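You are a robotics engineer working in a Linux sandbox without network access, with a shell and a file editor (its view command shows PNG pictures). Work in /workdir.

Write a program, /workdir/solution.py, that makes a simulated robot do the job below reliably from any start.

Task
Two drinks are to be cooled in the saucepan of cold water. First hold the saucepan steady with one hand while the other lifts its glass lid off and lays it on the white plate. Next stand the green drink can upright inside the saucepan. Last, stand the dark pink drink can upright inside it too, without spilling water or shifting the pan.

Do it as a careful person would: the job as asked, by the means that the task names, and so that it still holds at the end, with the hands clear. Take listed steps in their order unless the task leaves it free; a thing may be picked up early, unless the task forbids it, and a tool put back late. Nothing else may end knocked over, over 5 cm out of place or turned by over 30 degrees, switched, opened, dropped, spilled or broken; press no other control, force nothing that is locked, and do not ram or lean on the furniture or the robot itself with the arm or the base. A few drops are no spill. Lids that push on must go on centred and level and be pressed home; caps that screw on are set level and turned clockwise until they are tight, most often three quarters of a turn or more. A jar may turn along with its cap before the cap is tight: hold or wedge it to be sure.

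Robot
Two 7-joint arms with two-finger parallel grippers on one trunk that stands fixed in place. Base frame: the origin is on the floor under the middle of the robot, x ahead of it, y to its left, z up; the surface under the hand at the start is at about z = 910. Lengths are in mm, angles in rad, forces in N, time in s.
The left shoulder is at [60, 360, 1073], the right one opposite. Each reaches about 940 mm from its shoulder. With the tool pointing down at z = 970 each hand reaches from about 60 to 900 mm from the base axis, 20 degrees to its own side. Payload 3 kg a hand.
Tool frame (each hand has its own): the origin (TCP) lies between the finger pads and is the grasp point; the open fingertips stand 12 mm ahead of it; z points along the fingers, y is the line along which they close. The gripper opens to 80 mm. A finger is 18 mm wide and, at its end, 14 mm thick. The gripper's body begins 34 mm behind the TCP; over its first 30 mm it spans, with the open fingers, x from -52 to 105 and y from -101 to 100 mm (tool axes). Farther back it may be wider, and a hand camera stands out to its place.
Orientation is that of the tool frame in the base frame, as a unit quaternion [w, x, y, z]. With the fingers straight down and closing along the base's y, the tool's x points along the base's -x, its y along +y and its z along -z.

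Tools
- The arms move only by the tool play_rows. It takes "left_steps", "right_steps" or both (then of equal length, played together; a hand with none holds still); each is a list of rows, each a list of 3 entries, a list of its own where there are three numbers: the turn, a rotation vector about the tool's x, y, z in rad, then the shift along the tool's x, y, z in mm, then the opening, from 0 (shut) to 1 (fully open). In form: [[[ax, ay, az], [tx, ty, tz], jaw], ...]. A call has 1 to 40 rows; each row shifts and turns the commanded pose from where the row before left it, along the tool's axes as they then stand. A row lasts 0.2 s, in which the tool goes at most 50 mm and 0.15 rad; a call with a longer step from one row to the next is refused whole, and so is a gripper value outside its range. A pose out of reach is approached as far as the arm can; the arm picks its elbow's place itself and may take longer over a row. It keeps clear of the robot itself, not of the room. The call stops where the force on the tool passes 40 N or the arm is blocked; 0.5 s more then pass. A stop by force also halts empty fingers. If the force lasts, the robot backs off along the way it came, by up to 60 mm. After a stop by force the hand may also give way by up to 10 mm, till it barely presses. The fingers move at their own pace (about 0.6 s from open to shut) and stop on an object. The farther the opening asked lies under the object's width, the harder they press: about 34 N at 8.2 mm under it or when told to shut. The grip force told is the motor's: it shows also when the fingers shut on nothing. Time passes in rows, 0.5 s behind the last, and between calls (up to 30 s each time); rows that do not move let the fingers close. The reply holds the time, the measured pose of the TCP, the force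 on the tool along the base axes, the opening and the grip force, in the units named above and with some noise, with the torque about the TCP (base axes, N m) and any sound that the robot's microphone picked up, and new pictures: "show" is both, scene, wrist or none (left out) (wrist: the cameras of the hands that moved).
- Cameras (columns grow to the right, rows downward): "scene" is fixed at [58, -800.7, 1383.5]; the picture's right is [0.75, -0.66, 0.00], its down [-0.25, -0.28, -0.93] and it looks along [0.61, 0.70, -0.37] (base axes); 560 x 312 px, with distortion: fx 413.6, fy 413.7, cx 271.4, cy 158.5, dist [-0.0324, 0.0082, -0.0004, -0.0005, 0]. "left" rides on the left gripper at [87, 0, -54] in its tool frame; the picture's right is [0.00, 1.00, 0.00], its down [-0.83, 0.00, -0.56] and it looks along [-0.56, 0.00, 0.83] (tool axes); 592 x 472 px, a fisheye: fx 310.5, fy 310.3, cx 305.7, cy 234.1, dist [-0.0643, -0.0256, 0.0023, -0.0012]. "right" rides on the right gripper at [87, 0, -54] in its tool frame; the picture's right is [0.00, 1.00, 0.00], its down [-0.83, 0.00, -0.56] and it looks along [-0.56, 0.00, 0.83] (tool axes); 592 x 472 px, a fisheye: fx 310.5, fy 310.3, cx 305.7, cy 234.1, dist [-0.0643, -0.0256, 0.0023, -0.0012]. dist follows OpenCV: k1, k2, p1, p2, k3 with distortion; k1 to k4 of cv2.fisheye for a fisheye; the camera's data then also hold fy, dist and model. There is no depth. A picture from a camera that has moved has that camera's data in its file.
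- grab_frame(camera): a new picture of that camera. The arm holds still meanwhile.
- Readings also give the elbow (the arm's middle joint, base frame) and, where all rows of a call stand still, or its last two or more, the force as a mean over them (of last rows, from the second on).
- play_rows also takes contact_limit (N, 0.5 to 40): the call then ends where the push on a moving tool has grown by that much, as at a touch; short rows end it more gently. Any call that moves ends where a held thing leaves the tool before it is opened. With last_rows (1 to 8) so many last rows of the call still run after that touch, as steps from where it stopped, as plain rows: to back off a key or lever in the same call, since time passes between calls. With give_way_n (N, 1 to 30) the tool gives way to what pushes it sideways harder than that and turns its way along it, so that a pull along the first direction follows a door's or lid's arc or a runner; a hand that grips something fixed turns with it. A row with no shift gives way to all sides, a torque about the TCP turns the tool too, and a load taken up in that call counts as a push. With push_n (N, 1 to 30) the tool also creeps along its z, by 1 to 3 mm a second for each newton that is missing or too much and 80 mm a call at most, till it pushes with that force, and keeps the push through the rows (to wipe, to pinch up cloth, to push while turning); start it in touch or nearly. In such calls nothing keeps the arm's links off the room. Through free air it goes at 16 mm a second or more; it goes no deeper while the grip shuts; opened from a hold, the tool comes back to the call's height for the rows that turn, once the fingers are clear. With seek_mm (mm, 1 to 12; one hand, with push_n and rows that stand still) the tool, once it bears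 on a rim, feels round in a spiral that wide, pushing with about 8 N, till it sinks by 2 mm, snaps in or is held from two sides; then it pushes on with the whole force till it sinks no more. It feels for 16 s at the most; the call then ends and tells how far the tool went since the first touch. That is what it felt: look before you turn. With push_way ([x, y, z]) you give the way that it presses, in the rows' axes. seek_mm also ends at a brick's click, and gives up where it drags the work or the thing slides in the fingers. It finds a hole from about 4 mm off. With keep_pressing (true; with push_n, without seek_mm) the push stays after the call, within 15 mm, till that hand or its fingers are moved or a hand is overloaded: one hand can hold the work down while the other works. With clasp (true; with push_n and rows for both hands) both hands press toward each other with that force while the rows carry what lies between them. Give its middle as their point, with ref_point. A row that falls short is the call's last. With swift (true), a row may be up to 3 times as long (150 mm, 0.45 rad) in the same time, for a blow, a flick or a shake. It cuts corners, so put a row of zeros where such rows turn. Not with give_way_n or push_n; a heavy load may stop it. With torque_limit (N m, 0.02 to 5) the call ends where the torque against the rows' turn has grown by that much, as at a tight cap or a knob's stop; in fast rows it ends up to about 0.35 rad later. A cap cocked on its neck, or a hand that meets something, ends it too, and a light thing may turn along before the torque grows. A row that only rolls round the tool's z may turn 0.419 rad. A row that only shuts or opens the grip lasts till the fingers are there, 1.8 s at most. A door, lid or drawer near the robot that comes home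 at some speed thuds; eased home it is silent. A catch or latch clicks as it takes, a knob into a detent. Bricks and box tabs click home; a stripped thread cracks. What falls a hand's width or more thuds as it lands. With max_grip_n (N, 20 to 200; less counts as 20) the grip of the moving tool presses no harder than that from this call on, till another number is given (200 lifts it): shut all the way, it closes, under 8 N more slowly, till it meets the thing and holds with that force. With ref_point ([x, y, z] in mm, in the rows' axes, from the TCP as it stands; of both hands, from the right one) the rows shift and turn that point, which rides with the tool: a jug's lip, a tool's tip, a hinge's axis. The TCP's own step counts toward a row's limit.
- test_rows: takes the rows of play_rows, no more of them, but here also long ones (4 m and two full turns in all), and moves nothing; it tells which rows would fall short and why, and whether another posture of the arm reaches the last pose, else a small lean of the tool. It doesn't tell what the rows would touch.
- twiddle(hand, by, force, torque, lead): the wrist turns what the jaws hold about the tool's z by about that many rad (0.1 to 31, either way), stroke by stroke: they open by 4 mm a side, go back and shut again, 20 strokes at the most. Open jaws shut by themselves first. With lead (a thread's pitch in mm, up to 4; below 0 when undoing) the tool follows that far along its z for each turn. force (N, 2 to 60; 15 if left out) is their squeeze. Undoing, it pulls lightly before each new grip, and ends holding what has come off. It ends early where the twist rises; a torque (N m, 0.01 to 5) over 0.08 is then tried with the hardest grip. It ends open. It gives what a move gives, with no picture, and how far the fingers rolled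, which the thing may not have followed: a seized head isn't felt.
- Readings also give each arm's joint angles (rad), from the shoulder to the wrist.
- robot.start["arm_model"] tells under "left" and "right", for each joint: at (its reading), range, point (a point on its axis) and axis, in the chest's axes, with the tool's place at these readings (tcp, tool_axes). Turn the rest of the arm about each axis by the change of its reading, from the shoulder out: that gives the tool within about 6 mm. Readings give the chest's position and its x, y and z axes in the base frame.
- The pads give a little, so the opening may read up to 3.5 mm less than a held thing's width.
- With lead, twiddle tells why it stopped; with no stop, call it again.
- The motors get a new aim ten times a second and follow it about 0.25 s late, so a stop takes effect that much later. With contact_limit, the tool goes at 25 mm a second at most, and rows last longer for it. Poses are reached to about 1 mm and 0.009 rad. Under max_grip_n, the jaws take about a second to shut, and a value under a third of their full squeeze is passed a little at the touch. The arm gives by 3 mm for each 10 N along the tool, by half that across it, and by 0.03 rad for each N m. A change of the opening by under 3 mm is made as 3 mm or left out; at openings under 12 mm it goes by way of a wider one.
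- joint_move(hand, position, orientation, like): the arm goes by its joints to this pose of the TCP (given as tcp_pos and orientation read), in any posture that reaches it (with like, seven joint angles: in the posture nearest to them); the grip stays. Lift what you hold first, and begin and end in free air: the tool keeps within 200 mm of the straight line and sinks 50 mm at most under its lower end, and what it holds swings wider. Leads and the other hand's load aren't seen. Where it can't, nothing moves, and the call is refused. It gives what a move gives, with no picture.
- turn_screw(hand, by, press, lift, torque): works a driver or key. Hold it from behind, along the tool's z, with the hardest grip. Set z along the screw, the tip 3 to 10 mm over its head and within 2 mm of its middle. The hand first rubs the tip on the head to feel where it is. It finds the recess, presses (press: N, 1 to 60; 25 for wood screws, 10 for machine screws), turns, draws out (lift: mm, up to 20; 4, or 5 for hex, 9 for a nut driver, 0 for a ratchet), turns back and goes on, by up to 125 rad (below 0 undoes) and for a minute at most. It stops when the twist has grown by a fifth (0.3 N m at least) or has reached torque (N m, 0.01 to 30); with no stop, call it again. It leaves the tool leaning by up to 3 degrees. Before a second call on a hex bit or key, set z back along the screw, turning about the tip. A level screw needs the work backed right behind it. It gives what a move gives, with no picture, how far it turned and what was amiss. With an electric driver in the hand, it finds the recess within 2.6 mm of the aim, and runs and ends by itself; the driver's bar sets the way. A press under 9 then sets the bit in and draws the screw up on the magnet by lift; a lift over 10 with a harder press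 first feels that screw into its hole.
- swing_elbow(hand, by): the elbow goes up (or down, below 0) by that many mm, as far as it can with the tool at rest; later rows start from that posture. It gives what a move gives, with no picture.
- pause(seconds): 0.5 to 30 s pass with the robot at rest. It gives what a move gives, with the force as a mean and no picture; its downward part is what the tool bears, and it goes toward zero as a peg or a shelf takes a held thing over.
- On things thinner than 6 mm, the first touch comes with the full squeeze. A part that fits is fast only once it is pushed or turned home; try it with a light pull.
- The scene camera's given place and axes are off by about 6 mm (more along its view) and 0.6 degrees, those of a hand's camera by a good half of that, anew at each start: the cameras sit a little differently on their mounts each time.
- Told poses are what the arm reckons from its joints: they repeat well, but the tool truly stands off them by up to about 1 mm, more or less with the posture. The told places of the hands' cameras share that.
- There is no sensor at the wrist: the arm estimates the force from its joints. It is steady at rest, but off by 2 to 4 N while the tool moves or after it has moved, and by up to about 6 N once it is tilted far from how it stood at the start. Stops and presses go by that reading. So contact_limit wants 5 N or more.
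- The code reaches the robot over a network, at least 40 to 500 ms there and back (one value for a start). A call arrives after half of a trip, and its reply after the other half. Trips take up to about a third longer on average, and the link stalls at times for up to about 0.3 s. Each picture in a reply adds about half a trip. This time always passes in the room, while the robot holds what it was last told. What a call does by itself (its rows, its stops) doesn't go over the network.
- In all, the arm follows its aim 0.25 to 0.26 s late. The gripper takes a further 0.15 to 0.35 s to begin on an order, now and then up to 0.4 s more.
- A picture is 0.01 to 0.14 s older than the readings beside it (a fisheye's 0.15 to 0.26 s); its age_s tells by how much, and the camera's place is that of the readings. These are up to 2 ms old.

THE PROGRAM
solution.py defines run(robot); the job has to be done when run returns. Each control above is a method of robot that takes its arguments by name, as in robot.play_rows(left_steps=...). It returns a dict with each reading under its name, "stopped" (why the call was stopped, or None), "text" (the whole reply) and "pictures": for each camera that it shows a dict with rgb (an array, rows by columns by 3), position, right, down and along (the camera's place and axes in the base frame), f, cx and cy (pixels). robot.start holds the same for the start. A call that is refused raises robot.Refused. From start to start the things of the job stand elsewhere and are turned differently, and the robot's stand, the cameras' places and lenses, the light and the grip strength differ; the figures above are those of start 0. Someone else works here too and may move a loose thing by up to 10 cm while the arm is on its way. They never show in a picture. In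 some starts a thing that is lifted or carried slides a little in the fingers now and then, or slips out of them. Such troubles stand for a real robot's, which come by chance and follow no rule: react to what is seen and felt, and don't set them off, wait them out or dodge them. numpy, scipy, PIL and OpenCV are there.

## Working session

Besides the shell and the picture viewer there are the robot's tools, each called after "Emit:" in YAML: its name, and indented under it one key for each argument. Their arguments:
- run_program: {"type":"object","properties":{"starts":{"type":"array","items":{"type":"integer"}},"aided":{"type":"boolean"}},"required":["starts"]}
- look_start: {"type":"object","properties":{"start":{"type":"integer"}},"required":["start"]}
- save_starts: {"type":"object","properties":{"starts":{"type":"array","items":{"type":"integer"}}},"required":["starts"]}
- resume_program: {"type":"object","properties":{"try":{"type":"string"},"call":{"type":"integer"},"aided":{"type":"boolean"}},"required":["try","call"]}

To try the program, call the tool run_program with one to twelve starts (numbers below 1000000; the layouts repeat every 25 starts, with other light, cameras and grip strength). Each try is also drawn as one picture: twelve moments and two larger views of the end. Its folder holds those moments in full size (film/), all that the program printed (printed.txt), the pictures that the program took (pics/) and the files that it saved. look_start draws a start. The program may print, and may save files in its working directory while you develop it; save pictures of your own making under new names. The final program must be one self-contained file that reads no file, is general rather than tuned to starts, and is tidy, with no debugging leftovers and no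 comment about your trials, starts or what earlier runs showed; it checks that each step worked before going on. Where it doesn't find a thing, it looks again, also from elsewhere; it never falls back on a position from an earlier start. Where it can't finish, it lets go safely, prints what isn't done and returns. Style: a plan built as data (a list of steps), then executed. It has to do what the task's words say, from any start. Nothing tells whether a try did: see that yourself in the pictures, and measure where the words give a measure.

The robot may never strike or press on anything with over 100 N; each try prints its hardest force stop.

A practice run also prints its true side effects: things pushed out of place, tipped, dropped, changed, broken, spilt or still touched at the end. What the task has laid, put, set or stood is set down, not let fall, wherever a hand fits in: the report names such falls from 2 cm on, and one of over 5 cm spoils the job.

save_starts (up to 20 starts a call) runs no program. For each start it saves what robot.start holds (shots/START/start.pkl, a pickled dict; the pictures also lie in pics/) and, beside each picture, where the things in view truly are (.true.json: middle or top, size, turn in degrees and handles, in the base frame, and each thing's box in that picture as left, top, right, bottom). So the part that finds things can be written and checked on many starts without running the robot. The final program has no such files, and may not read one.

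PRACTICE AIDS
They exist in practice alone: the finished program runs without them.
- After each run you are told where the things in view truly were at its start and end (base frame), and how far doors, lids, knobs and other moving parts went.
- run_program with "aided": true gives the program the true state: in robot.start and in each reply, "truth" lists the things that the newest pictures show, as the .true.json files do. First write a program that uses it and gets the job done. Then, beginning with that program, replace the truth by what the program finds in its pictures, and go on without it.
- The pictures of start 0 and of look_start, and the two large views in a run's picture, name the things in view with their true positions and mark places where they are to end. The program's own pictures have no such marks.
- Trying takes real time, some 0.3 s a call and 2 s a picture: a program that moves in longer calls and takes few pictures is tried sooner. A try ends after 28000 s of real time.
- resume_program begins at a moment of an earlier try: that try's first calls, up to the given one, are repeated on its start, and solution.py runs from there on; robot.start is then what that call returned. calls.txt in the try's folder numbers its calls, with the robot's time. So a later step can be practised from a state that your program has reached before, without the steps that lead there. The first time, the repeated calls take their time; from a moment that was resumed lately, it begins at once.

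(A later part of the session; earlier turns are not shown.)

```bash
cd /workdir; ls runs/024_start505010 runs/024_start505010/pics | head -60; head -c 5000 runs/024_start505010/calls.txt; wc -l src/*; ls dev
```

```text
runs/024_start505010:
calls.txt
film
film.png
pics
printed.txt
solution.py

runs/024_start505010/pics:
000_left.json
000_left.png
000_right.json
000_right.png
000_scene.json
000_scene.png
003_left.json
003_left.png
003_right.json
003_right.png
007_left.json
007_left.png
007_right.json
007_right.png
011_left.json
011_left.png
011_right.json
011_right.png
016_left.json
016_left.png
016_right.json
016_right.png
023_left.json
023_left.png
023_right.json
023_right.png
027_left.json
027_left.png
027_right.json
027_right.png
031_left.json
031_left.png
031_right.json
031_right.png
036_left.json
036_left.png
036_right.json
036_right.png
045_left.json
045_left.png
045_right.json
045_right.png
048_left.json
048_left.png
048_right.json
048_right.png
054_left.json
054_left.png
054_right.json
054_right.png
056_left.json
1 2.2 s play_rows
2 3.6 s play_rows
3 4.6 s play_rows
4 12.6 s joint_move
5 14.1 s joint_move
6 15.7 s play_rows
7 18.6 s joint_move
8 19.9 s joint_move
9 20.7 s play_rows
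10 23.7 s joint_move
11 25.6 s joint_move
12 27.6 s joint_move
13 29.2 s play_rows
14 31.7 s joint_move
15 33.7 s joint_move
16 35.3 s joint_move
17 36.8 s joint_move
18 37.7 s play_rows
19 39.2 s joint_move
20 41.7 s joint_move
21 43.3 s play_rows
22 45.2 s joint_move
23 46.9 s joint_move
24 47.7 s play_rows
25 50.8 s joint_move
26 52.3 s joint_move
27 54.2 s joint_move
28 55.8 s play_rows
29 62.6 s joint_move
30 64.6 s joint_move
31 66.3 s joint_move
32 67.8 s joint_move
33 69.4 s joint_move
34 70.8 s joint_move
35 71.7 s play_rows
36 73.6 s play_rows
37 74.5 s play_rows
38 78.8 s play_rows
39 82.1 s play_rows
40 84.3 s joint_move
41 85.1 s play_rows
42 86.7 s play_rows
43 87.5 s play_rows
44 92.3 s play_rows
45 94.1 s play_rows
46 95.0 s play_rows
47 97.0 s play_rows
48 97.8 s play_rows
49 98.8 s play_rows
50 103.4 s play_rows
51 104.2 s play_rows
52 106.0 s play_rows
53 111.0 s play_rows
54 114.3 s play_rows
55 116.2 s play_rows
56 119.8 s play_rows
57 121.2 s joint_move
58 123.1 s play_rows
59 126.5 s play_rows
60 127.4 s play_rows
61 137.1 s joint_move
62 139.2 s joint_move
63 141.3 s joint_move
64 143.1 s joint_move
65 145.5 s joint_move
66 147.1 s play_rows
67 148.9 s play_rows
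68 149.8 s play_rows
69 154.3 s play_rows
70 155.2 s play_rows
71 156.7 s play_rows
72 158.8 s play_rows
73 159.6 s play_rows
74 161.6 s play_rows
75 162.6 s play_rows
76 164.6 s play_rows
77 168.1 s play_rows
78 168.9 s play_rows
79 170.6 s play_rows
80 176.5 s play_rows
81 180.1 s play_rows
82 181.6 s play_rows
83 184.4 s play_rows
84 185.3 s play_rows
85 189.1 s joint_move
86 191.0 s joint_move
87 191.8 s play_rows
88 193.8 s play_rows
89 194.6 s play_rows
90 199.1 s play_rows
91 199.9 s play_rows
92 201.4 s play_rows
93 203.5 s play_rows
94 204.4 s play_rows
95 206.4 s play_rows
96 207.2 s play_rows
97 209.8 s play_rows
98 214.1 s play_rows
99 214.9 s play_rows
100 216.7 s play_rows
101 224.7 s play_rows
102 228.0 s play_rows
103 229.6 s play_rows
104 232.5 s play_rows
105 233.3 s play_rows
106 235.6 s joint_move
107 237.2 s joint_move
108 239.5 s joint_move
109 240.3 s play_rows
  117 src/a_head.py
  121 src/b_arm.py
  132 src/c_world.py
  336 src/d_plan.py
  416 src/e_vision.py
  107 src/f_hands.py
  355 src/g_job.py
 1584 total
base0.py
bt.py
cam.py
ck.sh
data.py
data2.py
data3.py
ed.py
fing.pkl
kin0.py
lib.py
m1.py
m2.py
m3.py
m4.py
mc.sh
mont.py
off.pkl
resa.pkl
resb.pkl
rl.sh
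slips.py
t2.py
tmoved.py
tplan.py
tright.py
v1.py
v10.py
v2.py
v3.py
v4.py
v5.py
v6.py
v7.py
v7s.py
v8.py
v9.py
w1.py
w10.py
w11.py
w12.py
w13.py
w13_0.pkl
w13_1.pkl
w14.py
w15.py
w16.py
w16_0.pkl
w16_1.pkl
w17.py
w18.py
w19.py
w19_0.pkl
w19_1.pkl
w19b.py
w2.py
w20.py
w21.py
w21_0.pkl
w21_1.pkl
w21b_0.pkl
w21b_1.pkl
w22.py
w23.py
w24.pkl
w24.py
w25.py
w26.py
w27.py
w28.py
w28_0.pkl
w28_2.pkl
w29.py
w3.py
w30.py
w31.py
w32.py
w33.py
w34.py
w3_0.pkl
w3_1.pkl
w4.py
w5.py
w6.py
w7.py
w8.py
w9.py
z_collect.py
z_lay.py
z_log.py
z_recover.py
z_roll.py
z_truth.py
```

View /workdir/runs/024_start505010/film.png

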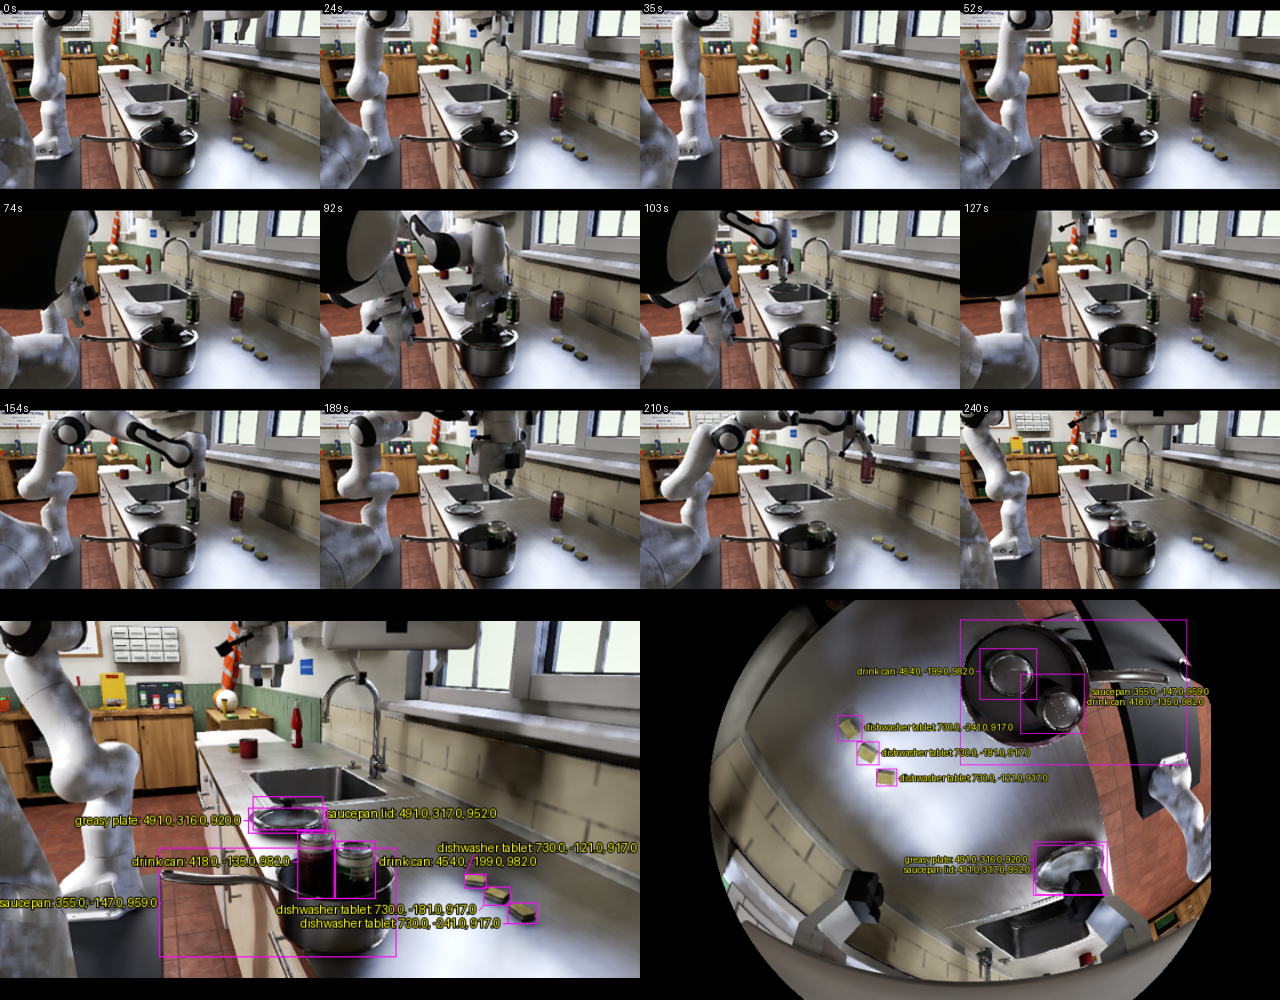

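View /workdir/runs/024_start510019/film.png

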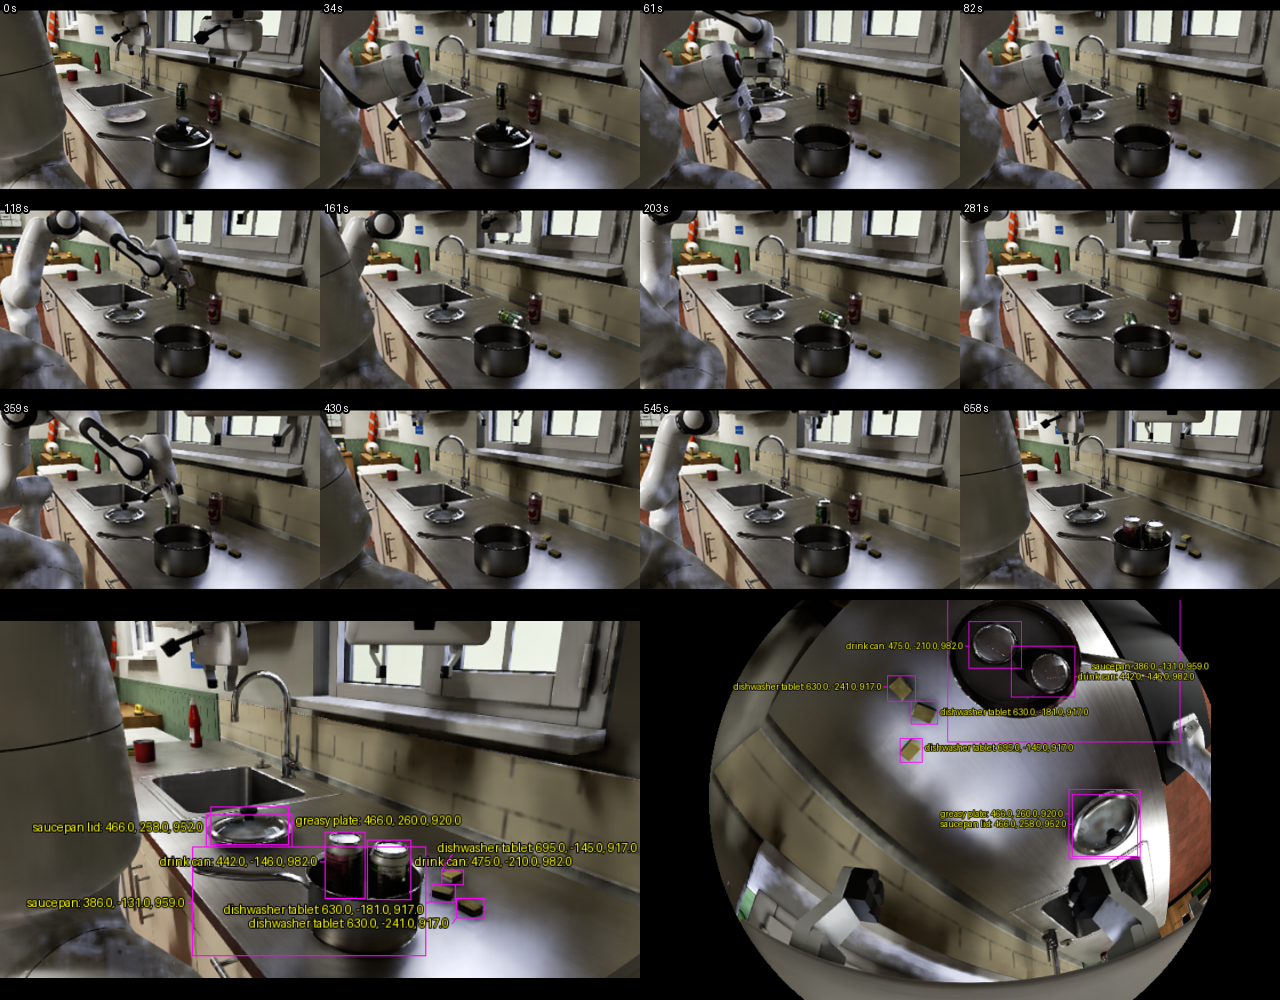

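```bash
cd /workdir; cat src/a_head.py src/b_arm.py src/c_world.py
```

```text
"""Cool two drink cans in a saucepan of water.

One hand holds the pan by its handle while the other lays the lid on the plate;
then the green and the pink can are stood in the pan. Things are found by
fitting their outlines to the camera pictures, and moves are chosen among
sampled grasps with a model of both arms. Units: mm, rad, N, s; base frame.
"""
from contextlib import suppress
from dataclasses import dataclass, replace
from itertools import product
from types import SimpleNamespace
from typing import Callable, NamedTuple

import cv2
import numpy as np
from scipy.spatial.transform import Rotation

SIDES = ("left", "right")
OTHER = {"left": "right", "right": "left"}
CANS = ("green can", "pink can")
MATE = dict(zip(CANS, CANS[::-1]))
UP = np.array([0.0, 0.0, 1.0])

# The counter; depths count from its front edge.
COUNTER_Z = 910.0
WALL_DEPTH = 622.0
SILL_DEPTH, SILL_Z = 555.0, 1142.0
FREE_Z = 1065.0  # nothing that stands on the counter reaches this high

# The things; heights count from a thing's foot.
PAN_RADIUS, PAN_INSIDE, PAN_HEIGHT, PAN_FLOOR = 89.0, 83.0, 91.0, 5.0
HANDLE_END, HANDLE_HEIGHT = 255.0, 83.0
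LID_RADIUS, LID_SEAT, LID_ON_PLATE = 90.0, 86.0, 12.0
KNOB_RADIUS, KNOB_TOP = 20.0, 58.0
PLATE_RADIUS, PLATE_HEIGHT = 99.0, 20.0
CAN_RADIUS, CAN_HEIGHT = 29.0, 134.0
TABLET_RADIUS, TABLET_HEIGHT = 22.0, 14.0  # dishwasher tablets lie about and are to stay
SLOT_OFFSET = 37.0  # from the pan's axis to the axis of a can in it

JAW_SPAN = 80.0
FINGER_WIDTH, FINGER_TIP = 18.0, 12.0  # the fingers end so far ahead of the TCP


class Trouble(Exception):
    """A step did not go as planned."""


# ---------------------------------------------------------------- geometry

def heading(angle):
    """Level unit vectors at the given angles from the base's x."""
    angle = np.asarray(angle, float)
    return np.stack([np.cos(angle), np.sin(angle), np.zeros_like(angle)], -1)


def bearing(vector):
    return np.arctan2(vector[..., 1], vector[..., 0])


def level_distance(a, b):
    return np.hypot(a[..., 0] - b[..., 0], a[..., 1] - b[..., 1])


def at_height(point, z):
    return point + (np.asarray(z) - point[..., 2])[..., None] * UP


def unit(vectors):
    return vectors / (np.linalg.norm(vectors, axis=-1, keepdims=True) + 1e-9)


def lattice(*spans):
    """All combinations of the given coordinates, as rows."""
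    return np.stack(np.meshgrid(*spans, indexing="ij"), -1).reshape(-1, len(spans)).astype(float)


def handle_height(reach):
    """The height of the handle's middle at a distance from the pan's axis."""
    return HANDLE_HEIGHT + 0.16 * np.maximum(0, reach - 190)


def turned(axis, angle):
    """Rotation matrices about an axis."""
    return Rotation.from_rotvec(np.asarray(angle, float)[..., None] * axis).as_matrix()


def turn_between(start, end):
    """Rotation vectors, in base axes, that take one set of axes to another."""
    m = end @ np.swapaxes(start, -1, -2)
    skew = np.stack([m[..., 2, 1] - m[..., 1, 2], m[..., 0, 2] - m[..., 2, 0],
                     m[..., 1, 0] - m[..., 0, 1]], -1) / 2
    sine = np.linalg.norm(skew, axis=-1) + 1e-12
    angle = np.arctan2(sine, (np.trace(m, axis1=-2, axis2=-1) - 1) / 2)
    return skew * (angle / sine)[..., None]


def tool_axes(azimuth, lean=0.0, roll=0.0):
    """Axes of a tool that points down, leant toward an azimuth and rolled about its z."""
    down = np.diag([-1.0, 1.0, -1.0])
    return turned(UP, azimuth) @ turned([0, -1, 0], lean) @ down @ turned(UP, roll)


def can_axes(yaw, rise=0.0):
    """Axes of a can that lies with its top toward a yaw, or is tipped up from there."""
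    return turned(UP, yaw) @ turned([0, 1, 0], np.pi / 2 - rise)


def lifted(pose, height):
    return pose[0] + height * UP, pose[1]


def between(start, end, share):
    """The pose (position, axes) at a share of the straight way from one pose to another."""
    turn = Rotation.from_rotvec(share * turn_between(start[1], end[1])).as_matrix()
    return start[0] + share * (end[0] - start[0]), turn @ start[1]


# ---------------------------------------------------------------- the arms

class Arm:
    """Kinematics and bulk of one arm. Postures come in batches of shape (n, 7)."""

    # Modified Denavit-Hartenberg rows: length, offset, twist in quarter turns.
    LINKS = ((0, 0, 0), (0, 0, -1), (0, 316, 1), (82.5, 0, 1), (-82.5, 384, -1), (0, 0, 1), (88, 0, 1))
    TOOL_LENGTH = 207.0
    WRIST_REACH = 717.0
    STRAIGHT_ELBOW = 0.47
    # Balls that enclose the right arm: link (7 is the tool), x, y, z, radius. The last four are fingers.
    BALLS = np.array(
        [(1, 0, 0, -72, 72), (1, 0, 0, 72, 72), (1, 0, -80, 35, 70),
         (1, 0, -160, 0, 60), (2, 0, 0, -95, 60), (2, 45, 30, -40, 58), (2, 82, 55, 0, 58),
         (3, 0, 0, 55, 58), (3, -50, 45, 30, 58), (3, -82, 105, 0, 60), (4, 0, 0, -225, 58),
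         (4, 0, 40, -180, 48), (4, 0, 78, -125, 34), (4, 0, 90, -65, 36), (4, 0, 80, 0, 52),
         (4, 0, 5, 0, 56), (5, 45, 5, 0, 52), (5, 88, 35, 0, 50), (5, 88, -15, 0, 48),
         (7, 0, 0, -137, 47), (7, 0, 62, -123, 30), (7, 0, -62, -123, 30),
         (7, 92, 0, -62, 20), (7, 60, 0, -78, 14), (7, -35, 0, -58, 24)]
        + [(7, 0, y, -58 + abs(y) / 20, 26) for y in range(-81, 82, 27)]
        + [(7, 0, y, -82, 32) for y in range(-78, 79, 39)]
        + [(7, 0, s * y, z, r) for s in (-1, 1) for y, z, r in ((48, 3, 10), (56, -20, 12))], float)
    LINK, RADII = BALLS[:, 0].astype(int), BALLS[:, 4]
    BODY = np.arange(len(BALLS)) < len(BALLS) - 4

    def __init__(self, side, start):
        model = start["arm_model"][side]
        self.side = side
        self.shoulder = np.add(start["chest position"], model["point"][0])
        self.low, self.high = np.array(model["range"], float).T
        self.low[3] = self.STRAIGHT_ELBOW
        self.mirror = np.sign(model["axis"][0][2])  # the left arm is the mirror image of the right one
        self.signs = np.array([self.mirror, 1, self.mirror, -1, self.mirror, -1, self.mirror])
        self.ball_places = self.BALLS[:, 1:4].copy()
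        for link, place in zip(self.LINK, self.ball_places):
            place[2 if link in (1, 3, 5) else 1] *= self.mirror

    def frames(self, postures):
        """Origins (n, 8, 3) and axes (n, 8, 3, 3) of the seven links and the tool."""
        angles = postures * self.signs + [0, 0, 0, 0, 0, np.pi, 0]
        cos, sin = np.cos(angles).T[..., None], np.sin(angles).T[..., None]
        x, y, z = (np.tile(axis, (len(angles), 1)) for axis in np.eye(3))
        origin, origins, axes = self.shoulder, [], []
        for (length, offset, twist), c, s in zip(self.LINKS, cos, sin):
            if twist:
                y, z = twist * z, -twist * y
            origin = origin + length * x + offset * z
            x, y = c * x + s * y, c * y - s * x
            origins.append(origin)
            axes.append(np.stack([x, y, z], -1))
        origins.append(origin + self.TOOL_LENGTH * z)
        axes.append(np.stack([-x, -y, z], -1))
        return np.stack(origins, 1), np.stack(axes, 1)

    def pose(self, posture):
        origins, axes = self.frames(posture[None])
        return origins[0, 7], axes[0, 7]

    def balls(self, postures):
        """Centres of the enclosing balls, for postures of any leading shape."""
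        origins, axes = self.frames(postures.reshape(-1, 7))
        centres = origins[:, self.LINK] + np.einsum("nbij,bj->nbi", axes[:, self.LINK], self.ball_places)
        return centres.reshape(postures.shape[:-1] + self.ball_places.shape).astype(np.float32)

    def may_reach(self, pose):
        """A quick test of poses against the arm's length alone."""
        offset = pose[0] - self.TOOL_LENGTH * pose[1][..., 2] - self.shoulder
        axial = (offset * pose[1][..., 2]).sum(-1)
        radial = np.sqrt(np.maximum((offset ** 2).sum(-1) - axial ** 2, 0))
        return np.hypot(axial, radial - self.LINKS[6][0]) < self.WRIST_REACH

    def solve(self, postures, pose, rounds):
        """Go to poses by the least joint motion, as the robot does: (postures, reached)."""
        for done in range(rounds + 1):
            origins, axes = self.frames(postures)
            error = np.hstack([(pose[0] - origins[:, 7]) / 1000, turn_between(axes[:, 7], pose[1])])
            if done == rounds:
                break
            spin = axes[:, :7, :, 2] * self.signs[:, None]
            columns = np.concatenate([np.cross(spin, origins[:, 7:] - origins[:, :7]) / 1000, spin], 2)
            gram = np.swapaxes(columns, 1, 2) @ columns + 2e-5 * np.eye(6)
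            step = (columns @ np.linalg.solve(gram, error[..., None]))[..., 0]
            step /= np.maximum(1, np.abs(step).max(1, keepdims=True) / 0.4)
            postures = np.clip(postures + step, self.low + 0.08, self.high - 0.08)
        return postures, np.linalg.norm(error, axis=1) < 1e-3

    def follow(self, postures, poses, steps=4):
        """Postures (n, m, 7) along straight legs through poses, and whether all were reached."""
        track, fine = [postures], np.ones(len(postures), bool)
        for start, end in zip(poses, poses[1:]):
            for step in range(1, steps + 1):
                postures, reached = self.solve(postures, between(start, end, step / steps), 4)
                fine &= reached
                track.append(postures)
        return np.stack(track, 1), fine

    def postures_at(self, pose, rng):
        """One posture, with a random place of the elbow, for each of many poses."""
        count = len(pose[0])
        direction = bearing(pose[0] - self.shoulder)
        seeds = np.tile([0.0, 0.4, 0.0, 1.6, 0.0, 1.1, 0.0], (count, 1))
        seeds[:, 2] = rng.normal(0, 0.85, count)
        seeds[:, 0] = self.mirror * direction - 0.8 * seeds[:, 2]
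        roll = self.mirror * (direction + np.pi / 2 - bearing(pose[1][:, :, 1]))
        middle = (self.low[6] + self.high[6]) / 2
        seeds[:, 6] = (roll - middle + np.pi) % (2 * np.pi) - np.pi + middle
        return self.solve(seeds, pose, 20)

    def strain(self, track):
        """A cost for tracks that come near joint limits or wind the joints a long way."""
        room = np.minimum(track - self.low, self.high - track).min((1, 2))
        travel = np.abs(np.diff(track, axis=1)).max(2).sum(1)
        return 6 * np.maximum(0, 0.35 - room) + 0.15 * travel


def ball_gap(centres, radii, others, other_radii):
    """The least gap from each set of balls (..., b, 3) to one other set (c, 3)."""
    squares = (centres ** 2).sum(-1)[..., None] + (others ** 2).sum(-1) - 2 * centres @ others.T
    return (np.sqrt(np.maximum(squares, 0)) - np.float32(radii[:, None] + other_radii)).min((-1, -2))


# ---------------------------------------------------------------- what is known of the room

# The bulk of a carried thing: radius, height, and how far it may slide down in the fingers.
LOADS = {"lid": (LID_RADIUS, 30, 12), **dict.fromkeys(CANS, (CAN_RADIUS, CAN_HEIGHT, 24))}


@dataclass
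class Thing:
    foot: np.ndarray  # the middle of its underside
    yaw: float = 0.0  # where the pan's handle or a fallen can's top points
    fallen: bool = False  # a can that lies on its side
    lost: bool = False  # it may have come to lie anyhow since it was last seen
    blur: float = np.inf  # of the best look at it in this place


def drums_of(name, thing):
    """Upright cylinders (x, y, radius, bottom, top, radius of the hollow) that enclose a thing."""
    if name == "pan":
        parts = [(0, PAN_RADIUS, 0, PAN_HEIGHT)]
        parts += [(reach, 13, HANDLE_HEIGHT - 7, handle_height(reach) + 7) for reach in np.arange(105, HANDLE_END, 20)]
    elif name == "lid":
        parts = [(0, LID_RADIUS, 0, 15), (0, 62, 0, 30), (0, KNOB_RADIUS, 0, KNOB_TOP)]
    elif name == "plate":
        parts = [(0, PLATE_RADIUS, 0, PLATE_HEIGHT)]
    elif thing.fallen:
        parts = [(reach, CAN_RADIUS, 0, 2 * CAN_RADIUS - 4 * (abs(reach) > 30)) for reach in (-38, -28, 0, 28, 38)]
    else:
        parts = [(0, CAN_RADIUS, 0, CAN_HEIGHT - 10), (0, CAN_RADIUS - 4, 0, CAN_HEIGHT)]
    z = thing.foot[2]
    return [(*(thing.foot + reach * heading(thing.yaw))[:2], radius, z + bottom, z + top,
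             PAN_INSIDE if (name, reach) == ("pan", 0) else -np.inf) for reach, radius, bottom, top in parts]


def balls_of(name, feet):
    """Centres and radii of balls that cover a can, or the lid's rim, at each of some places."""
    if name == "lid":
        offsets, radius = 86 * heading(np.arange(40) * np.pi / 20) + 9 * UP, 11.0
    else:
        offsets, radius = np.linspace(15 * UP, (CAN_HEIGHT - 18) * UP, 7), CAN_RADIUS + 4
    centres = np.float32(np.reshape(feet, (-1, 1, 3)) + offsets).reshape(-1, 3)
    return centres, np.full(len(centres), radius)


def box_gap(across, above):
    """Signed distance to a solid, from the signed distances to two faces at right angles."""
    return np.hypot(np.maximum(across, 0), np.maximum(above, 0)) + np.minimum(np.maximum(across, above), 0)


class World:
    """The counter's front edge and the things on the counter, as last seen."""

    def __init__(self):
        self.things = {}
        self.tablets = ()  # the places of those that lie near the thing in hand
        self.inward = None  # level unit vector from the front edge toward the wall
        self.edge = None  # the front edge's distance from the base's origin

    def depth(self, points):
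        return points @ self.inward - self.edge

    def inland(self, points):
        """How far points lie from the front edge or the wall, whichever is nearer."""
        return np.minimum(self.depth(points), WALL_DEPTH - self.depth(points))

    def sideways(self, points):
        """How far points lie along the counter beyond the outermost of the things."""
        along = np.cross(UP, self.inward)
        spread = [thing.foot @ along for thing in self.things.values()]
        return np.maximum(points @ along - max(spread), min(spread) - points @ along)

    def room_gap(self, centres, radii):
        """Gap from balls to the counter, the wall, the sill and the counter's unsurveyed ends."""
        depth, z = self.depth(centres), centres[..., 2]
        gaps = [z - COUNTER_Z, WALL_DEPTH - depth, box_gap(SILL_DEPTH - depth, SILL_Z - z),
                box_gap(300 - depth, 270 - self.sideways(centres))]
        return np.minimum.reduce(gaps) - radii

    def thing_gap(self, names, centres, radius=0.0, half_height=0.0):
        """Gap from points, or from upright cylinders round them, to the named things."""
        gap = np.full(centres.shape[:-1], 1e3, np.float32)
        for name in names:
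            for x, y, size, bottom, top, hollow in np.float32(drums_of(name, self.things[name])):
                distance = np.hypot(centres[..., 0] - x, centres[..., 1] - y)
                across = np.maximum(distance - size, hollow - distance) - radius
                above = np.maximum(centres[..., 2] - top, bottom - centres[..., 2]) - half_height
                gap = np.minimum(gap, box_gap(across, above))
        return gap

    def others(self, *names):
        return [name for name in self.things if name not in names]

    def arm_gap(self, balls, but=None):
        """The least gap from an arm to the room and to all things but one, for each posture."""
        gaps = np.minimum(self.room_gap(balls, Arm.RADII) - 10 * Arm.BODY,
                          self.thing_gap(self.others(but), balls) - Arm.RADII)
        return gaps.min(-1)

    def load_gap(self, name, feet, berth=0.0):
        """Gap from a carried thing, widened by a berth, to the wall and the other things."""
        radius, height, sag = LOADS[name]
        gap = self.thing_gap(self.others(name), feet + (height - sag) / 2 * UP, radius + berth, (height + sag) / 2)
        return np.minimum(gap, WALL_DEPTH - radius - self.depth(feet))

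    def supposing(self, name, thing):
        """A copy of this world in which one thing is elsewhere."""
        world = World()
        world.inward, world.edge, world.things = self.inward, self.edge, {**self.things, name: thing}
        return world

    def apart(self, name, other):
        return level_distance(self.things[name].foot, self.things[other].foot)

    def covered(self):
        return self.things["lid"].foot[2] > COUNTER_Z + LID_SEAT / 2

    def lid_on_plate(self):
        return self.apart("lid", "plate") < 25

    def in_pan(self, name):
        return self.apart(name, "pan") < PAN_INSIDE - 15

    def places_for(self, name):
        """Where a thing may go: the lid on the plate, a can in the pan across from the other one."""
        if name == "lid":
            return np.array([self.things["plate"].foot + LID_ON_PLATE * UP])
        floor, mate = self.things["pan"].foot + PAN_FLOOR * UP, MATE[name]
        if not self.in_pan(mate):
            return floor + SLOT_OFFSET * heading(np.arange(12) * np.pi / 6)
        offset = (PAN_INSIDE + CAN_RADIUS - self.apart(mate, "pan")) / 2
        return floor + offset * heading([bearing(floor - self.things[mate].foot)])
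```

```bash
cd /workdir; cat src/d_plan.py src/f_hands.py
```

```text
# ---------------------------------------------------------------- planning

TAKE = ("hover", "near", "grasp")
CARRY = ("raised", "aloft", "via", "above")
LEAVE = ("down", "off", "away")
MIN_GAP, MIN_ARM_GAP = 5.0, 16.0
LID_GRIP = 46.0  # the TCP's height over the foot of the held lid
SPINE = np.array([-40, 0, 40])[:, None, None]  # points along a can's axis, from its middle


@dataclass
class Motion:
    """One way for a hand to take a thing and, for a transfer, to put it elsewhere."""
    side: str
    name: str
    cost: float
    poses: dict  # name of a waypoint: (position, axes)
    entry: np.ndarray  # the posture at the "hover" waypoint
    track: np.ndarray  # postures along the whole motion, the one at the grasp first
    origin: Thing  # where it expects the thing
    choice: int = 0  # which of the thing's places it goes to
    place: np.ndarray = None  # where the thing's foot ends
    rolls: bool = False  # the thing is rolled under the open fingers, not gripped

    def through(self, *keys):
        return [self.poses[key] for key in keys if key in self.poses]

    def shift(self, keys, by):
        for key in set(keys) & set(self.poses):
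            self.poses[key] = (self.poses[key][0] + by, self.poses[key][1])


def shortfall(gap, wanted):
    return np.maximum(0, 1 - gap / wanted)


def passable(gaps, wanted):
    """Whether ways keep a wanted gap, or at least grow no tighter than they are at their start."""
    return gaps.min(-1) > np.minimum(wanted, gaps[..., 0] - 1)


def headroom(world, balls):
    """How far an arm keeps over anything that may stand on the counter."""
    return (box_gap(-60 - world.depth(balls), balls[..., 2] - FREE_Z) - Arm.RADII)[..., Arm.LINK > 1].min(-1)


def in_free_air(world, balls):
    return (headroom(world, balls) > 0) & (world.arm_gap(balls) > 12)


def approach(arm, postures, grasp):
    """The waypoints close before a grasp pose and, in free air, above it."""
    position, axes = grasp
    near, far = position - 70 * axes[..., 2], position - 110 * axes[..., 2]
    hang = position[:, 2] - (arm.balls(postures)[..., 2] - Arm.RADII)[:, Arm.LINK >= 5].min(1)
    return (near, axes), (at_height(far, np.maximum(FREE_Z + 25 + hang, FREE_Z + 100)), axes)


def select(poses, keep):
    return {name: (position[keep], axes[keep]) for name, (position, axes) in poses.items()}


def reachable(arm, poses, costs, limit, rng):
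    """Indices of unbarred samples that the arm can grasp and that lie within its length, and its postures there."""
    keep = np.flatnonzero(np.all([costs < np.inf, *map(arm.may_reach, poses.values())], 0))[:limit]
    postures, reached = arm.postures_at(select(poses, keep)["grasp"], rng)
    return keep[reached], postures[reached]


def rate_motions(world, arm, name, poses, postures, costs, ends):
    """Add the ways in and out to sampled waypoints, follow them, and return the sound motions, best first."""
    if not len(postures):
        return []
    poses["near"], poses["hover"] = approach(arm, postures, poses["grasp"])
    if "down" in poses:
        end, axes = poses["down"]
        poses["off"] = (end - 25 * axes[..., 2] + 30 * UP, axes)
        poses["away"] = (at_height(end - 80 * axes[..., 2], poses["hover"][0][:, 2]), axes)
    inward, fine = arm.follow(postures, [poses[key] for key in TAKE[::-1]], 3)
    outward, reached = arm.follow(postures, [poses[key] for key in ("grasp",) + CARRY + LEAVE if key in poses])
    keep = np.flatnonzero(fine & reached)
    track = np.concatenate([inward, outward], 1)[keep]
    balls = arm.balls(track)
    gap = world.arm_gap(balls, but=name).min(1)
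    coming = balls[:, :inward.shape[1]]
    palm_gap = (world.thing_gap([name], coming) - Arm.RADII)[..., Arm.BODY].min((1, 2))
    sound = (gap > MIN_GAP) & (palm_gap > (0 if name in CANS else MIN_GAP)) & in_free_air(world, coming[:, -1])
    costs = costs[keep] + arm.strain(track) + 3 * shortfall(np.minimum(gap, palm_gap) if name == "pan" else gap, 25)
    motions = [Motion(arm.side, name, costs[i], select(poses, keep[i]), inward[keep[i], -1], track[i],
                      replace(world.things[name]), *ends[keep[i]]) for i in np.flatnonzero(sound)]
    return sorted(motions, key=lambda motion: motion.cost)


def carried_path(poses):
    """Closely spaced TCP positions (..., m, 3) along the carrying legs of a transfer."""
    corners = [poses[key][0] for key in CARRY]
    return np.concatenate([np.linspace(a, b, 12, axis=-2) for a, b in zip(corners, corners[1:])], -2)


def grip_offsets(name, lean, azimuth):
    """From a thing's foot to the TCP. A can is held as deep as keeps the palm off its rim."""
    if name == "lid":
        return np.tile(LID_GRIP * UP, (len(lean), 1))
    short = 4 * np.sin(lean)
    depth = np.minimum(28, (30 - (CAN_RADIUS - 4.5 - short) * np.sin(lean)) / np.cos(lean))
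    return (CAN_HEIGHT - depth)[:, None] * UP - short[:, None] * heading(azimuth)


def plan_transfers(world, arm, name, rng, count=40000):
    """Ways for one hand to carry the lid or a can, upright, to where it belongs."""
    choices = rng.integers(len(world.places_for(name)), size=count)
    foot, places = world.things[name].foot, world.places_for(name)[choices]
    lean = np.maximum(0, rng.uniform(-0.15, 1.15, count))
    flipped = rng.random(count) < 0.25
    azimuths = [bearing(point - arm.shoulder) + rng.normal(0, 1, count) * rng.choice([0.15, 0.8], count)
                for point in (foot, places)]
    first, last = (tool_axes(azimuth, lean, np.pi * flipped) for azimuth in azimuths)
    start, end = foot + grip_offsets(name, lean, azimuths[0]), places + grip_offsets(name, lean, azimuths[1])
    grip = (start - foot)[:, 2]

    clear = COUNTER_Z + PAN_HEIGHT + 15 + LOADS[name][2] + grip
    extra = rng.choice([0, 0, 45, 90, 150], count)
    detour = rng.choice([0, 0, 1], count) * rng.uniform(-220, 220, count)
    inboard = rng.choice([0, 110], count) * np.sin(lean)
    aloft = at_height(start - inboard[:, None] * heading(azimuths[0]), clear + extra)
    above = at_height(end, clear + extra * rng.integers(2, size=count))
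    via = at_height((aloft + above) / 2, clear + extra) + detour[:, None] * heading(bearing(end - start) + np.pi / 2)
    poses = {"grasp": (start, first), "raised": (start + 28 * UP, first), "aloft": (aloft, first),
             "via": (via, between((aloft, first), (above, last), 0.5)[1]), "above": (above, last), "down": (end, last)}
    costs = 1.2 * lean ** 2 + 0.5 * flipped + extra / 200 + np.abs(detour) / 400

    keep, postures = reachable(arm, poses, costs, 1500, rng)
    feet = carried_path(select(poses, keep)) - grip[keep, None, None] * UP
    strides = np.linalg.norm(np.diff(feet, axis=1), axis=-1)
    costs[keep] += (strides * shortfall(world.load_gap(name, feet[:, 1:], berth=15), 14)).sum(1) / 50
    passes = passable(world.load_gap(name, feet), MIN_GAP)
    keep, postures = keep[passes], postures[passes]
    ends = list(zip(choices[keep], places[keep]))
    return rate_motions(world, arm, name, select(poses, keep), postures, costs[keep], ends)


def plan_holds(world, arm, rng, count=20000):
    """Ways for one hand to grip the pan's handle, from above or slanted round it."""
    pan = world.things["pan"]
    reach = rng.uniform(135, 225, count)
    lean = rng.uniform(-1.0, 1.0, count)
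    slant = rng.choice([0, 1, 1], count) * rng.uniform(-1.1, 1.1, count)
    flipped = rng.random(count) < 0.5
    position = pan.foot + reach[:, None] * heading(pan.yaw) + handle_height(reach)[:, None] * UP
    axes = turned(heading(pan.yaw), slant) @ tool_axes(np.full(count, pan.yaw + np.pi), lean, np.pi * flipped)
    costs = 0.5 * lean ** 2 + 2.0 * np.abs(slant) + np.abs(reach - 190) / 100
    poses = {"grasp": (position, axes)}
    keep, postures = reachable(arm, poses, costs, 3000, rng)
    return rate_motions(world, arm, "pan", select(poses, keep), postures, costs[keep], [()] * len(keep))


def sweep_costs(world, name, spines):
    """What a fallen can risks on paths, given as points of its axis (stage, point, path, 3); infinite if barred."""
    room = np.minimum(world.thing_gap(world.others(name), spines), world.inland(spines)).min(1).T - CAN_RADIUS
    costs = 5 * shortfall(room[:, -1], 40)
    for tablet in world.tablets:
        distance = np.linalg.norm(spines - at_height(tablet, COUNTER_Z + CAN_RADIUS), axis=-1).min(1)
        costs += np.maximum(0, np.minimum(distance[0], CAN_RADIUS + TABLET_RADIUS + 8) - distance.min(0)) / 2
    return np.where(passable(room, MIN_GAP) & (world.sideways(spines[-1].mean(0)) < 15), costs, np.inf)


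def plan_rightings(world, arm, name, rng, count=40000):
    """Ways for one hand to tip a fallen can upright where it lies or, at a cost, to draw it nearer."""
    can = world.things[name]
    tips = rng.random(count) < 0.7
    lean = rng.uniform(0.5, 1.5, count)
    slant, skew, spin = rng.uniform(-1, 1, (3, count)) * rng.choice([0.2, 1], (3, count)) * [[0.25], [0.3], [1.8]]
    yaw = can.yaw + np.pi * rng.integers(2, size=count) * ~tips
    grip = (grip_offsets(name, lean, slant) - CAN_HEIGHT / 2 * UP)[..., None]
    middle = can.foot + ((can_axes(yaw) - can_axes(yaw + skew)) @ grip)[..., 0]  # once the fingers have squared it
    homeward = heading(bearing(arm.shoulder - can.foot) + rng.uniform(-1.6, 1.6, count))
    shift = np.where(tips[:, None], rng.uniform(-38, 38, (count, 1)) * heading(yaw),
                     rng.uniform(20, 150, (count, 1)) * homeward)

    def stage(share, lift):
        rise = tips * share * np.pi / 2
        axes = can_axes(yaw + skew + spin * share ** 2, rise)
        height = COUNTER_Z + lift + CAN_RADIUS * np.cos(rise) + CAN_HEIGHT / 2 * np.sin(rise)
        centre = at_height(middle + share * shift, height)
        return (centre + (axes @ grip)[..., 0], axes @ tool_axes(slant, lean)), centre + SPINE * axes[..., 2]

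    stages, spines = zip(*map(stage, (0, 0.2, 0.45, 0.75, 1, 1), (0, 3, 3, 3, 5, 0)))
    poses = dict(zip(("grasp", *CARRY, "down"), stages))
    reach = level_distance(middle + shift, arm.shoulder)
    outward = np.cos(can.yaw + skew + spin - bearing(can.foot - arm.shoulder))  # crosswise, it is easiest to tip
    costs = 3 * np.abs(slant) + 4 * np.abs(skew) + sweep_costs(world, name, np.array(spines))
    costs += np.where(tips, 0.5 * np.abs(spin), 10 + np.abs(reach - 550) / 40 + 3 * np.abs(outward + 0.3))
    keep, postures = reachable(arm, poses, costs, 4000, rng)
    ends = [(0, place) for place in at_height(middle + shift, COUNTER_Z)[keep]]
    return rate_motions(world, arm, name, select(poses, keep), postures, costs[keep], ends)


def plan_rollings(world, arm, name, rng, count=2000):
    """Ways for one hand's fingertips to roll a fallen can a little nearer, as a last resort."""
    can = world.things[name]
    across = heading(can.yaw + np.pi / 2)
    outward = across * np.sign(across @ (can.foot - arm.shoulder))
    axes = tool_axes(bearing(outward), rng.uniform(0.4, 1.1, count), np.pi * rng.integers(2, size=count))
    lower_edge = FINGER_TIP * axes[..., 2] - FINGER_WIDTH / 2 * np.sign(axes[:, 2:, 0]) * axes[..., 0]
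    first, last = rng.uniform(0, 0.55, (count, 1)), -0.6  # the angles beyond the can's crest at which that edge bears

    def stage(share, lift):
        angle = first + share * (last - first)
        centre = can.foot + CAN_RADIUS * (UP + (angle - first) * outward)
        touch = centre + CAN_RADIUS * (np.sin(angle) * outward + np.cos(angle) * UP)
        return (touch + lift * UP - lower_edge, axes), centre + SPINE * heading(can.yaw)

    stages, spines = zip(*map(stage, (0, 0, 0.25, 0.5, 0.75, 1), (8, -2.5, -2.5, -2.5, -2.5, 0)))
    poses, places = dict(zip(("grasp", *CARRY, "down"), stages)), at_height(spines[-1].mean(0), COUNTER_Z)
    costs = 4 + level_distance(places, arm.shoulder) / 40 - 4 * first[:, 0] + sweep_costs(world, name, np.array(spines))
    keep, postures = reachable(arm, poses, costs, count, rng)
    ends = [(0, place, True) for place in places[keep]]
    return rate_motions(world, arm, name, select(poses, keep), postures, costs[keep], ends)


def best_pair(arm, transfers, held, hold_costs, bound=np.inf):
    """The cheapest (cost, index of a hold, transfer of the lid) that keep apart, if under a bound."""
    best = None
    for transfer in transfers:
        alive = np.flatnonzero(hold_costs + transfer.cost < bound)
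        gap = np.full(len(alive), np.inf)
        path = np.vstack([carried_path(transfer.poses)[::2],
                          np.linspace(transfer.poses["above"][0], transfer.poses["down"][0], 6)])
        obstacles = [(balls, Arm.RADII) for balls in arm.balls(transfer.track)]
        for balls, radii in obstacles + [balls_of("lid", foot) for foot in path - LID_GRIP * UP]:
            gap = np.minimum(gap, ball_gap(held[alive], Arm.RADII, balls, radii))
            costs = hold_costs[alive] + transfer.cost + 10 * shortfall(gap, 55) ** 2
            keep = (gap > MIN_ARM_GAP) & (costs < bound)
            alive, gap, costs = alive[keep], gap[keep], costs[keep]
            if not len(alive):
                break
        else:
            bound = costs.min()
            best = (bound, alive[costs.argmin()], transfer)
    return best


def plan_uncovering(world, arms, rng):
    """The best hold on the handle and transfer of the lid; more are drawn where room is tight."""
    best, bound = None, np.inf
    for draw, side in enumerate(SIDES * 4):
        if draw >= len(SIDES) and bound < 3.5:
            break
        holder = arms[OTHER[side]]
        transfers = plan_transfers(world, arms[side], "lid", rng)
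        holds = plan_holds(world, holder, rng) if transfers else []
        if holds:
            held = holder.balls(np.array([hold.track[0] for hold in holds]))
            pair = best_pair(arms[side], transfers, held, np.array([hold.cost for hold in holds]), bound)
            if pair:
                bound, best = pair[0], (holds[pair[1]], pair[2])
    if best is None:
        raise Trouble("the hands cannot reach the handle, the lid and the plate together")
    return best


def plan_move(world, arms, name, rng):
    """The best motion of either hand with a thing, or None; a can leaves a good place for the other can."""
    def by_either_hand(scene, thing):
        planners = (plan_rightings, plan_rollings) if scene.things[thing].fallen else (plan_transfers,)
        motions = sum((planner(scene, arm, thing, rng) for arm in arms.values() for planner in planners), [])
        return sorted(motions, key=lambda motion: motion.cost)

    def cost_of_both(motion):
        sequels = by_either_hand(world.supposing(name, Thing(motion.place)), MATE[name])
        return motion.cost + (sequels[0].cost if sequels else 20)

    by_place = {}
    for motion in by_either_hand(world, name):
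        by_place.setdefault(motion.choice, motion)
    choices = list(by_place.values())[:5]
    return min(choices, key=cost_of_both) if len(choices) > 1 else next(iter(choices), None)


def plan_route(world, arm, start, goal, other_balls, rng):
    """Postures that lead an arm through free air to a goal."""
    def gaps(postures):
        balls = arm.balls(postures)
        return np.minimum.reduce([headroom(world, balls) + 15, world.arm_gap(balls),
                                  ball_gap(balls, Arm.RADII, other_balls, Arm.RADII) - 10])

    wanted = min(25, gaps(np.array([start, goal])).min() - 3)

    def clear(route):
        return all(gaps(np.linspace(a, b, 3 + int(np.abs(b - a).max() / 0.05))).min() > wanted
                   for a, b in zip(route, route[1:]))

    if clear([start, goal]):
        return [start, goal]
    for spread in np.linspace(0.1, 0.9, 1500):
        shares = np.sort(rng.random(rng.integers(1, 3)))[:, None]
        stops = start + shares * (goal - start) + rng.normal(0, spread, (len(shares), 7))
        stops = np.clip(stops, arm.low + 0.15, arm.high - 0.15)
        if gaps(stops).min() > wanted and clear([start, *stops, goal]):
            return [start, *stops, goal]
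    raise Trouble(f"the {arm.side} arm has no free way")


def plan_retreat(world, arm, posture, other_balls, rng, count=300):
    """Two poses that take an empty hand back and up into free air with the most room round it."""
    position, axes = arm.pose(posture)
    back = rng.uniform(0, 100, (count, 1)) * axes[:, 2]
    first = position - back + rng.uniform(0, 60, (count, 1)) * UP
    second = at_height(first - back / 2 + rng.normal(0, 25, (count, 3)), FREE_Z + rng.uniform(90, 200, count))
    poses = [(np.broadcast_to(point, (count, 3)), np.tile(axes, (count, 1, 1))) for point in (position, first, second)]
    track, reached = arm.follow(np.tile(posture, (count, 1)), poses, 6)
    balls = arm.balls(track)
    gaps = np.minimum(world.arm_gap(balls), ball_gap(balls, Arm.RADII, other_balls, Arm.RADII) - MIN_GAP)
    pinch = np.maximum(0, np.minimum(gaps[:, 0], 20) - gaps.min(1))
    best = (pinch + shortfall(gaps, 25).mean(1) + 8 * ~reached + 3 * ~in_free_air(world, balls[:, -1])).argmin()
    return (first[best], axes), (second[best], axes)


def plan_lookout(world, arm, posture, point, other_balls, rng, count=1600):
    """A posture in free air, well clear of some balls, from which the camera sees a point."""
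    spot = point + rng.uniform(0, 950, count)[:, None] * heading(rng.uniform(-np.pi, np.pi, count))
    spot = at_height(spot, COUNTER_Z + rng.uniform(340, 470, count))
    away = level_distance(spot, point)
    azimuth = bearing(point - spot + 120 * heading(bearing(spot - arm.shoulder)))
    lean = np.clip(np.arctan2(away, 400) - 0.4 + rng.normal(0, 0.1, count), 0, 0.7)
    postures, keep = arm.postures_at((spot, tool_axes(azimuth, lean)), rng)
    balls = arm.balls(postures)
    keep &= in_free_air(world, balls) & (world.arm_gap(balls) > 60) & (spot[:, 0] > arm.shoulder[0] + 200)
    costs = np.abs(away - 90) / 150 + 0.3 * np.abs(postures - posture).max(1) + np.abs(postures[:, 2])
    costs += arm.strain(postures[:, None])
    for wanted, index in product((90, 35), np.flatnonzero(keep)[np.argsort(costs[keep])]):
        if ball_gap(balls[index], Arm.RADII, other_balls, np.resize(Arm.RADII, len(other_balls))) > wanted:
            return postures[index]
    raise Trouble(f"the {arm.side} arm has nowhere to look from")


# ---------------------------------------------------------------- moving the hands

class Hands:
    """Turns poses into the robot's calls and keeps its newest readings."""

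    ROW_TIME = 0.2

    def __init__(self, robot):
        self.robot = robot
        self.readings = robot.start
        self.opening = {side: JAW_SPAN for side in SIDES}

    def pose(self, side):
        w, x, y, z = self.readings[f"{side}_orientation"]
        return np.array(self.readings[f"{side}_tcp_pos"], float), Rotation.from_quat([x, y, z, w]).as_matrix()

    def posture(self, side):
        return np.array(self.readings[f"{side}_joint angles"], float)

    def width(self, side):
        return self.readings[f"{side}_width"]

    def loaded(self, side):
        """Whether the fingers press on something between them."""
        return self.width(side) > 10 and self.readings[f"{side}_grasp_force"] > 15

    def row(self, side, turn=(0, 0, 0), shift=(0, 0, 0)):
        return [list(map(float, turn)), list(map(float, shift)), self.opening[side] / JAW_SPAN]

    def pictures(self):
        """Pictures from both hands, taken at rest since they last moved."""
        if not self.readings.get("pictures"):
            self.readings = self.robot.play_rows(left_steps=[self.row("left")], right_steps=[self.row("right")],
                                                 show="wrist")
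        return {side: self.readings["pictures"][side] for side in SIDES}

    def play(self, side, rows, **options):
        """Play rows, 40 to a call; returns why the robot stopped, or None."""
        for first in range(0, len(rows), 40):
            try:
                self.readings = self.robot.play_rows(**{f"{side}_steps": rows[first:first + 40]}, **options)
            except self.robot.Refused as refusal:
                return str(refusal)
            if self.readings["stopped"]:
                return self.readings["stopped"].split(";")[0]
        return None

    def move(self, side, poses, speed, **options):
        """Go in straight, eased legs through poses; returns why the robot stopped, or None."""
        rows, start = [], self.pose(side)
        for end in poses:
            turn = np.linalg.norm(turn_between(start[1], end[1]))
            count = 1 + int(max(np.linalg.norm(end[0] - start[0]) / (speed * self.ROW_TIME), turn / 0.09))
            shares = np.arange(1, count + 1) / count
            last = start
            for share in shares - 0.08 * np.sin(2 * np.pi * shares):
                now = between(start, end, share)
                rows.append(self.row(side, turn_between(last[1], now[1]) @ last[1], (now[0] - last[0]) @ last[1]))
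                last = now
            start = end
        return self.play(side, rows, **options)

    def go(self, side, poses, speed=140.0, **options):
        """Move through poses and make sure that the last one was reached, with a light touch at most."""
        stopped = self.move(side, poses, speed, **options)
        if (stopped and "contact_limit" not in options) or np.linalg.norm(self.pose(side)[0] - poses[-1][0]) > 6:
            raise Trouble(f"the {side} hand was held up: {stopped or 'it fell short'}")

    def grip(self, side, opening, **options):
        """Open or shut the fingers and return how far apart they end."""
        self.opening[side] = float(min(opening, JAW_SPAN))
        self.play(side, [self.row(side)] * 3, **options)
        return self.width(side)

    def swing(self, side, pose, posture):
        """Go to a pose by the joints; returns False if the robot refuses that."""
        x, y, z, w = Rotation.from_matrix(pose[1]).as_quat().tolist()
        try:
            self.readings = self.robot.joint_move(hand=side, position=pose[0].tolist(),
                                                  orientation=[w, x, y, z], like=posture.tolist())
        except self.robot.Refused:
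            return False
        if self.readings["stopped"]:
            raise Trouble(f"the {side} arm was stopped: {self.readings['stopped']}")
        return True

    def lower(self, side, pose):
        """Lower a load by feel till it stands, as it should at about the given pose."""
        def height():
            return self.pose(side)[0][2] - pose[0][2]

        def sink(to, speed, limit):
            if not self.loaded(side):
                raise Trouble(f"the load has left the {side} hand")
            return self.move(side, [lifted(pose, to)], speed, contact_limit=limit)

        if height() > 14:
            sink(14, 25, 7)
        for _ in range(4):
            before = height()
            stopped = sink(-20, 7, 6)
            if height() < 5 or before - height() < 4:
                break
        if not stopped or height() > 35:
            raise Trouble("the load did not come to stand where it should")
```

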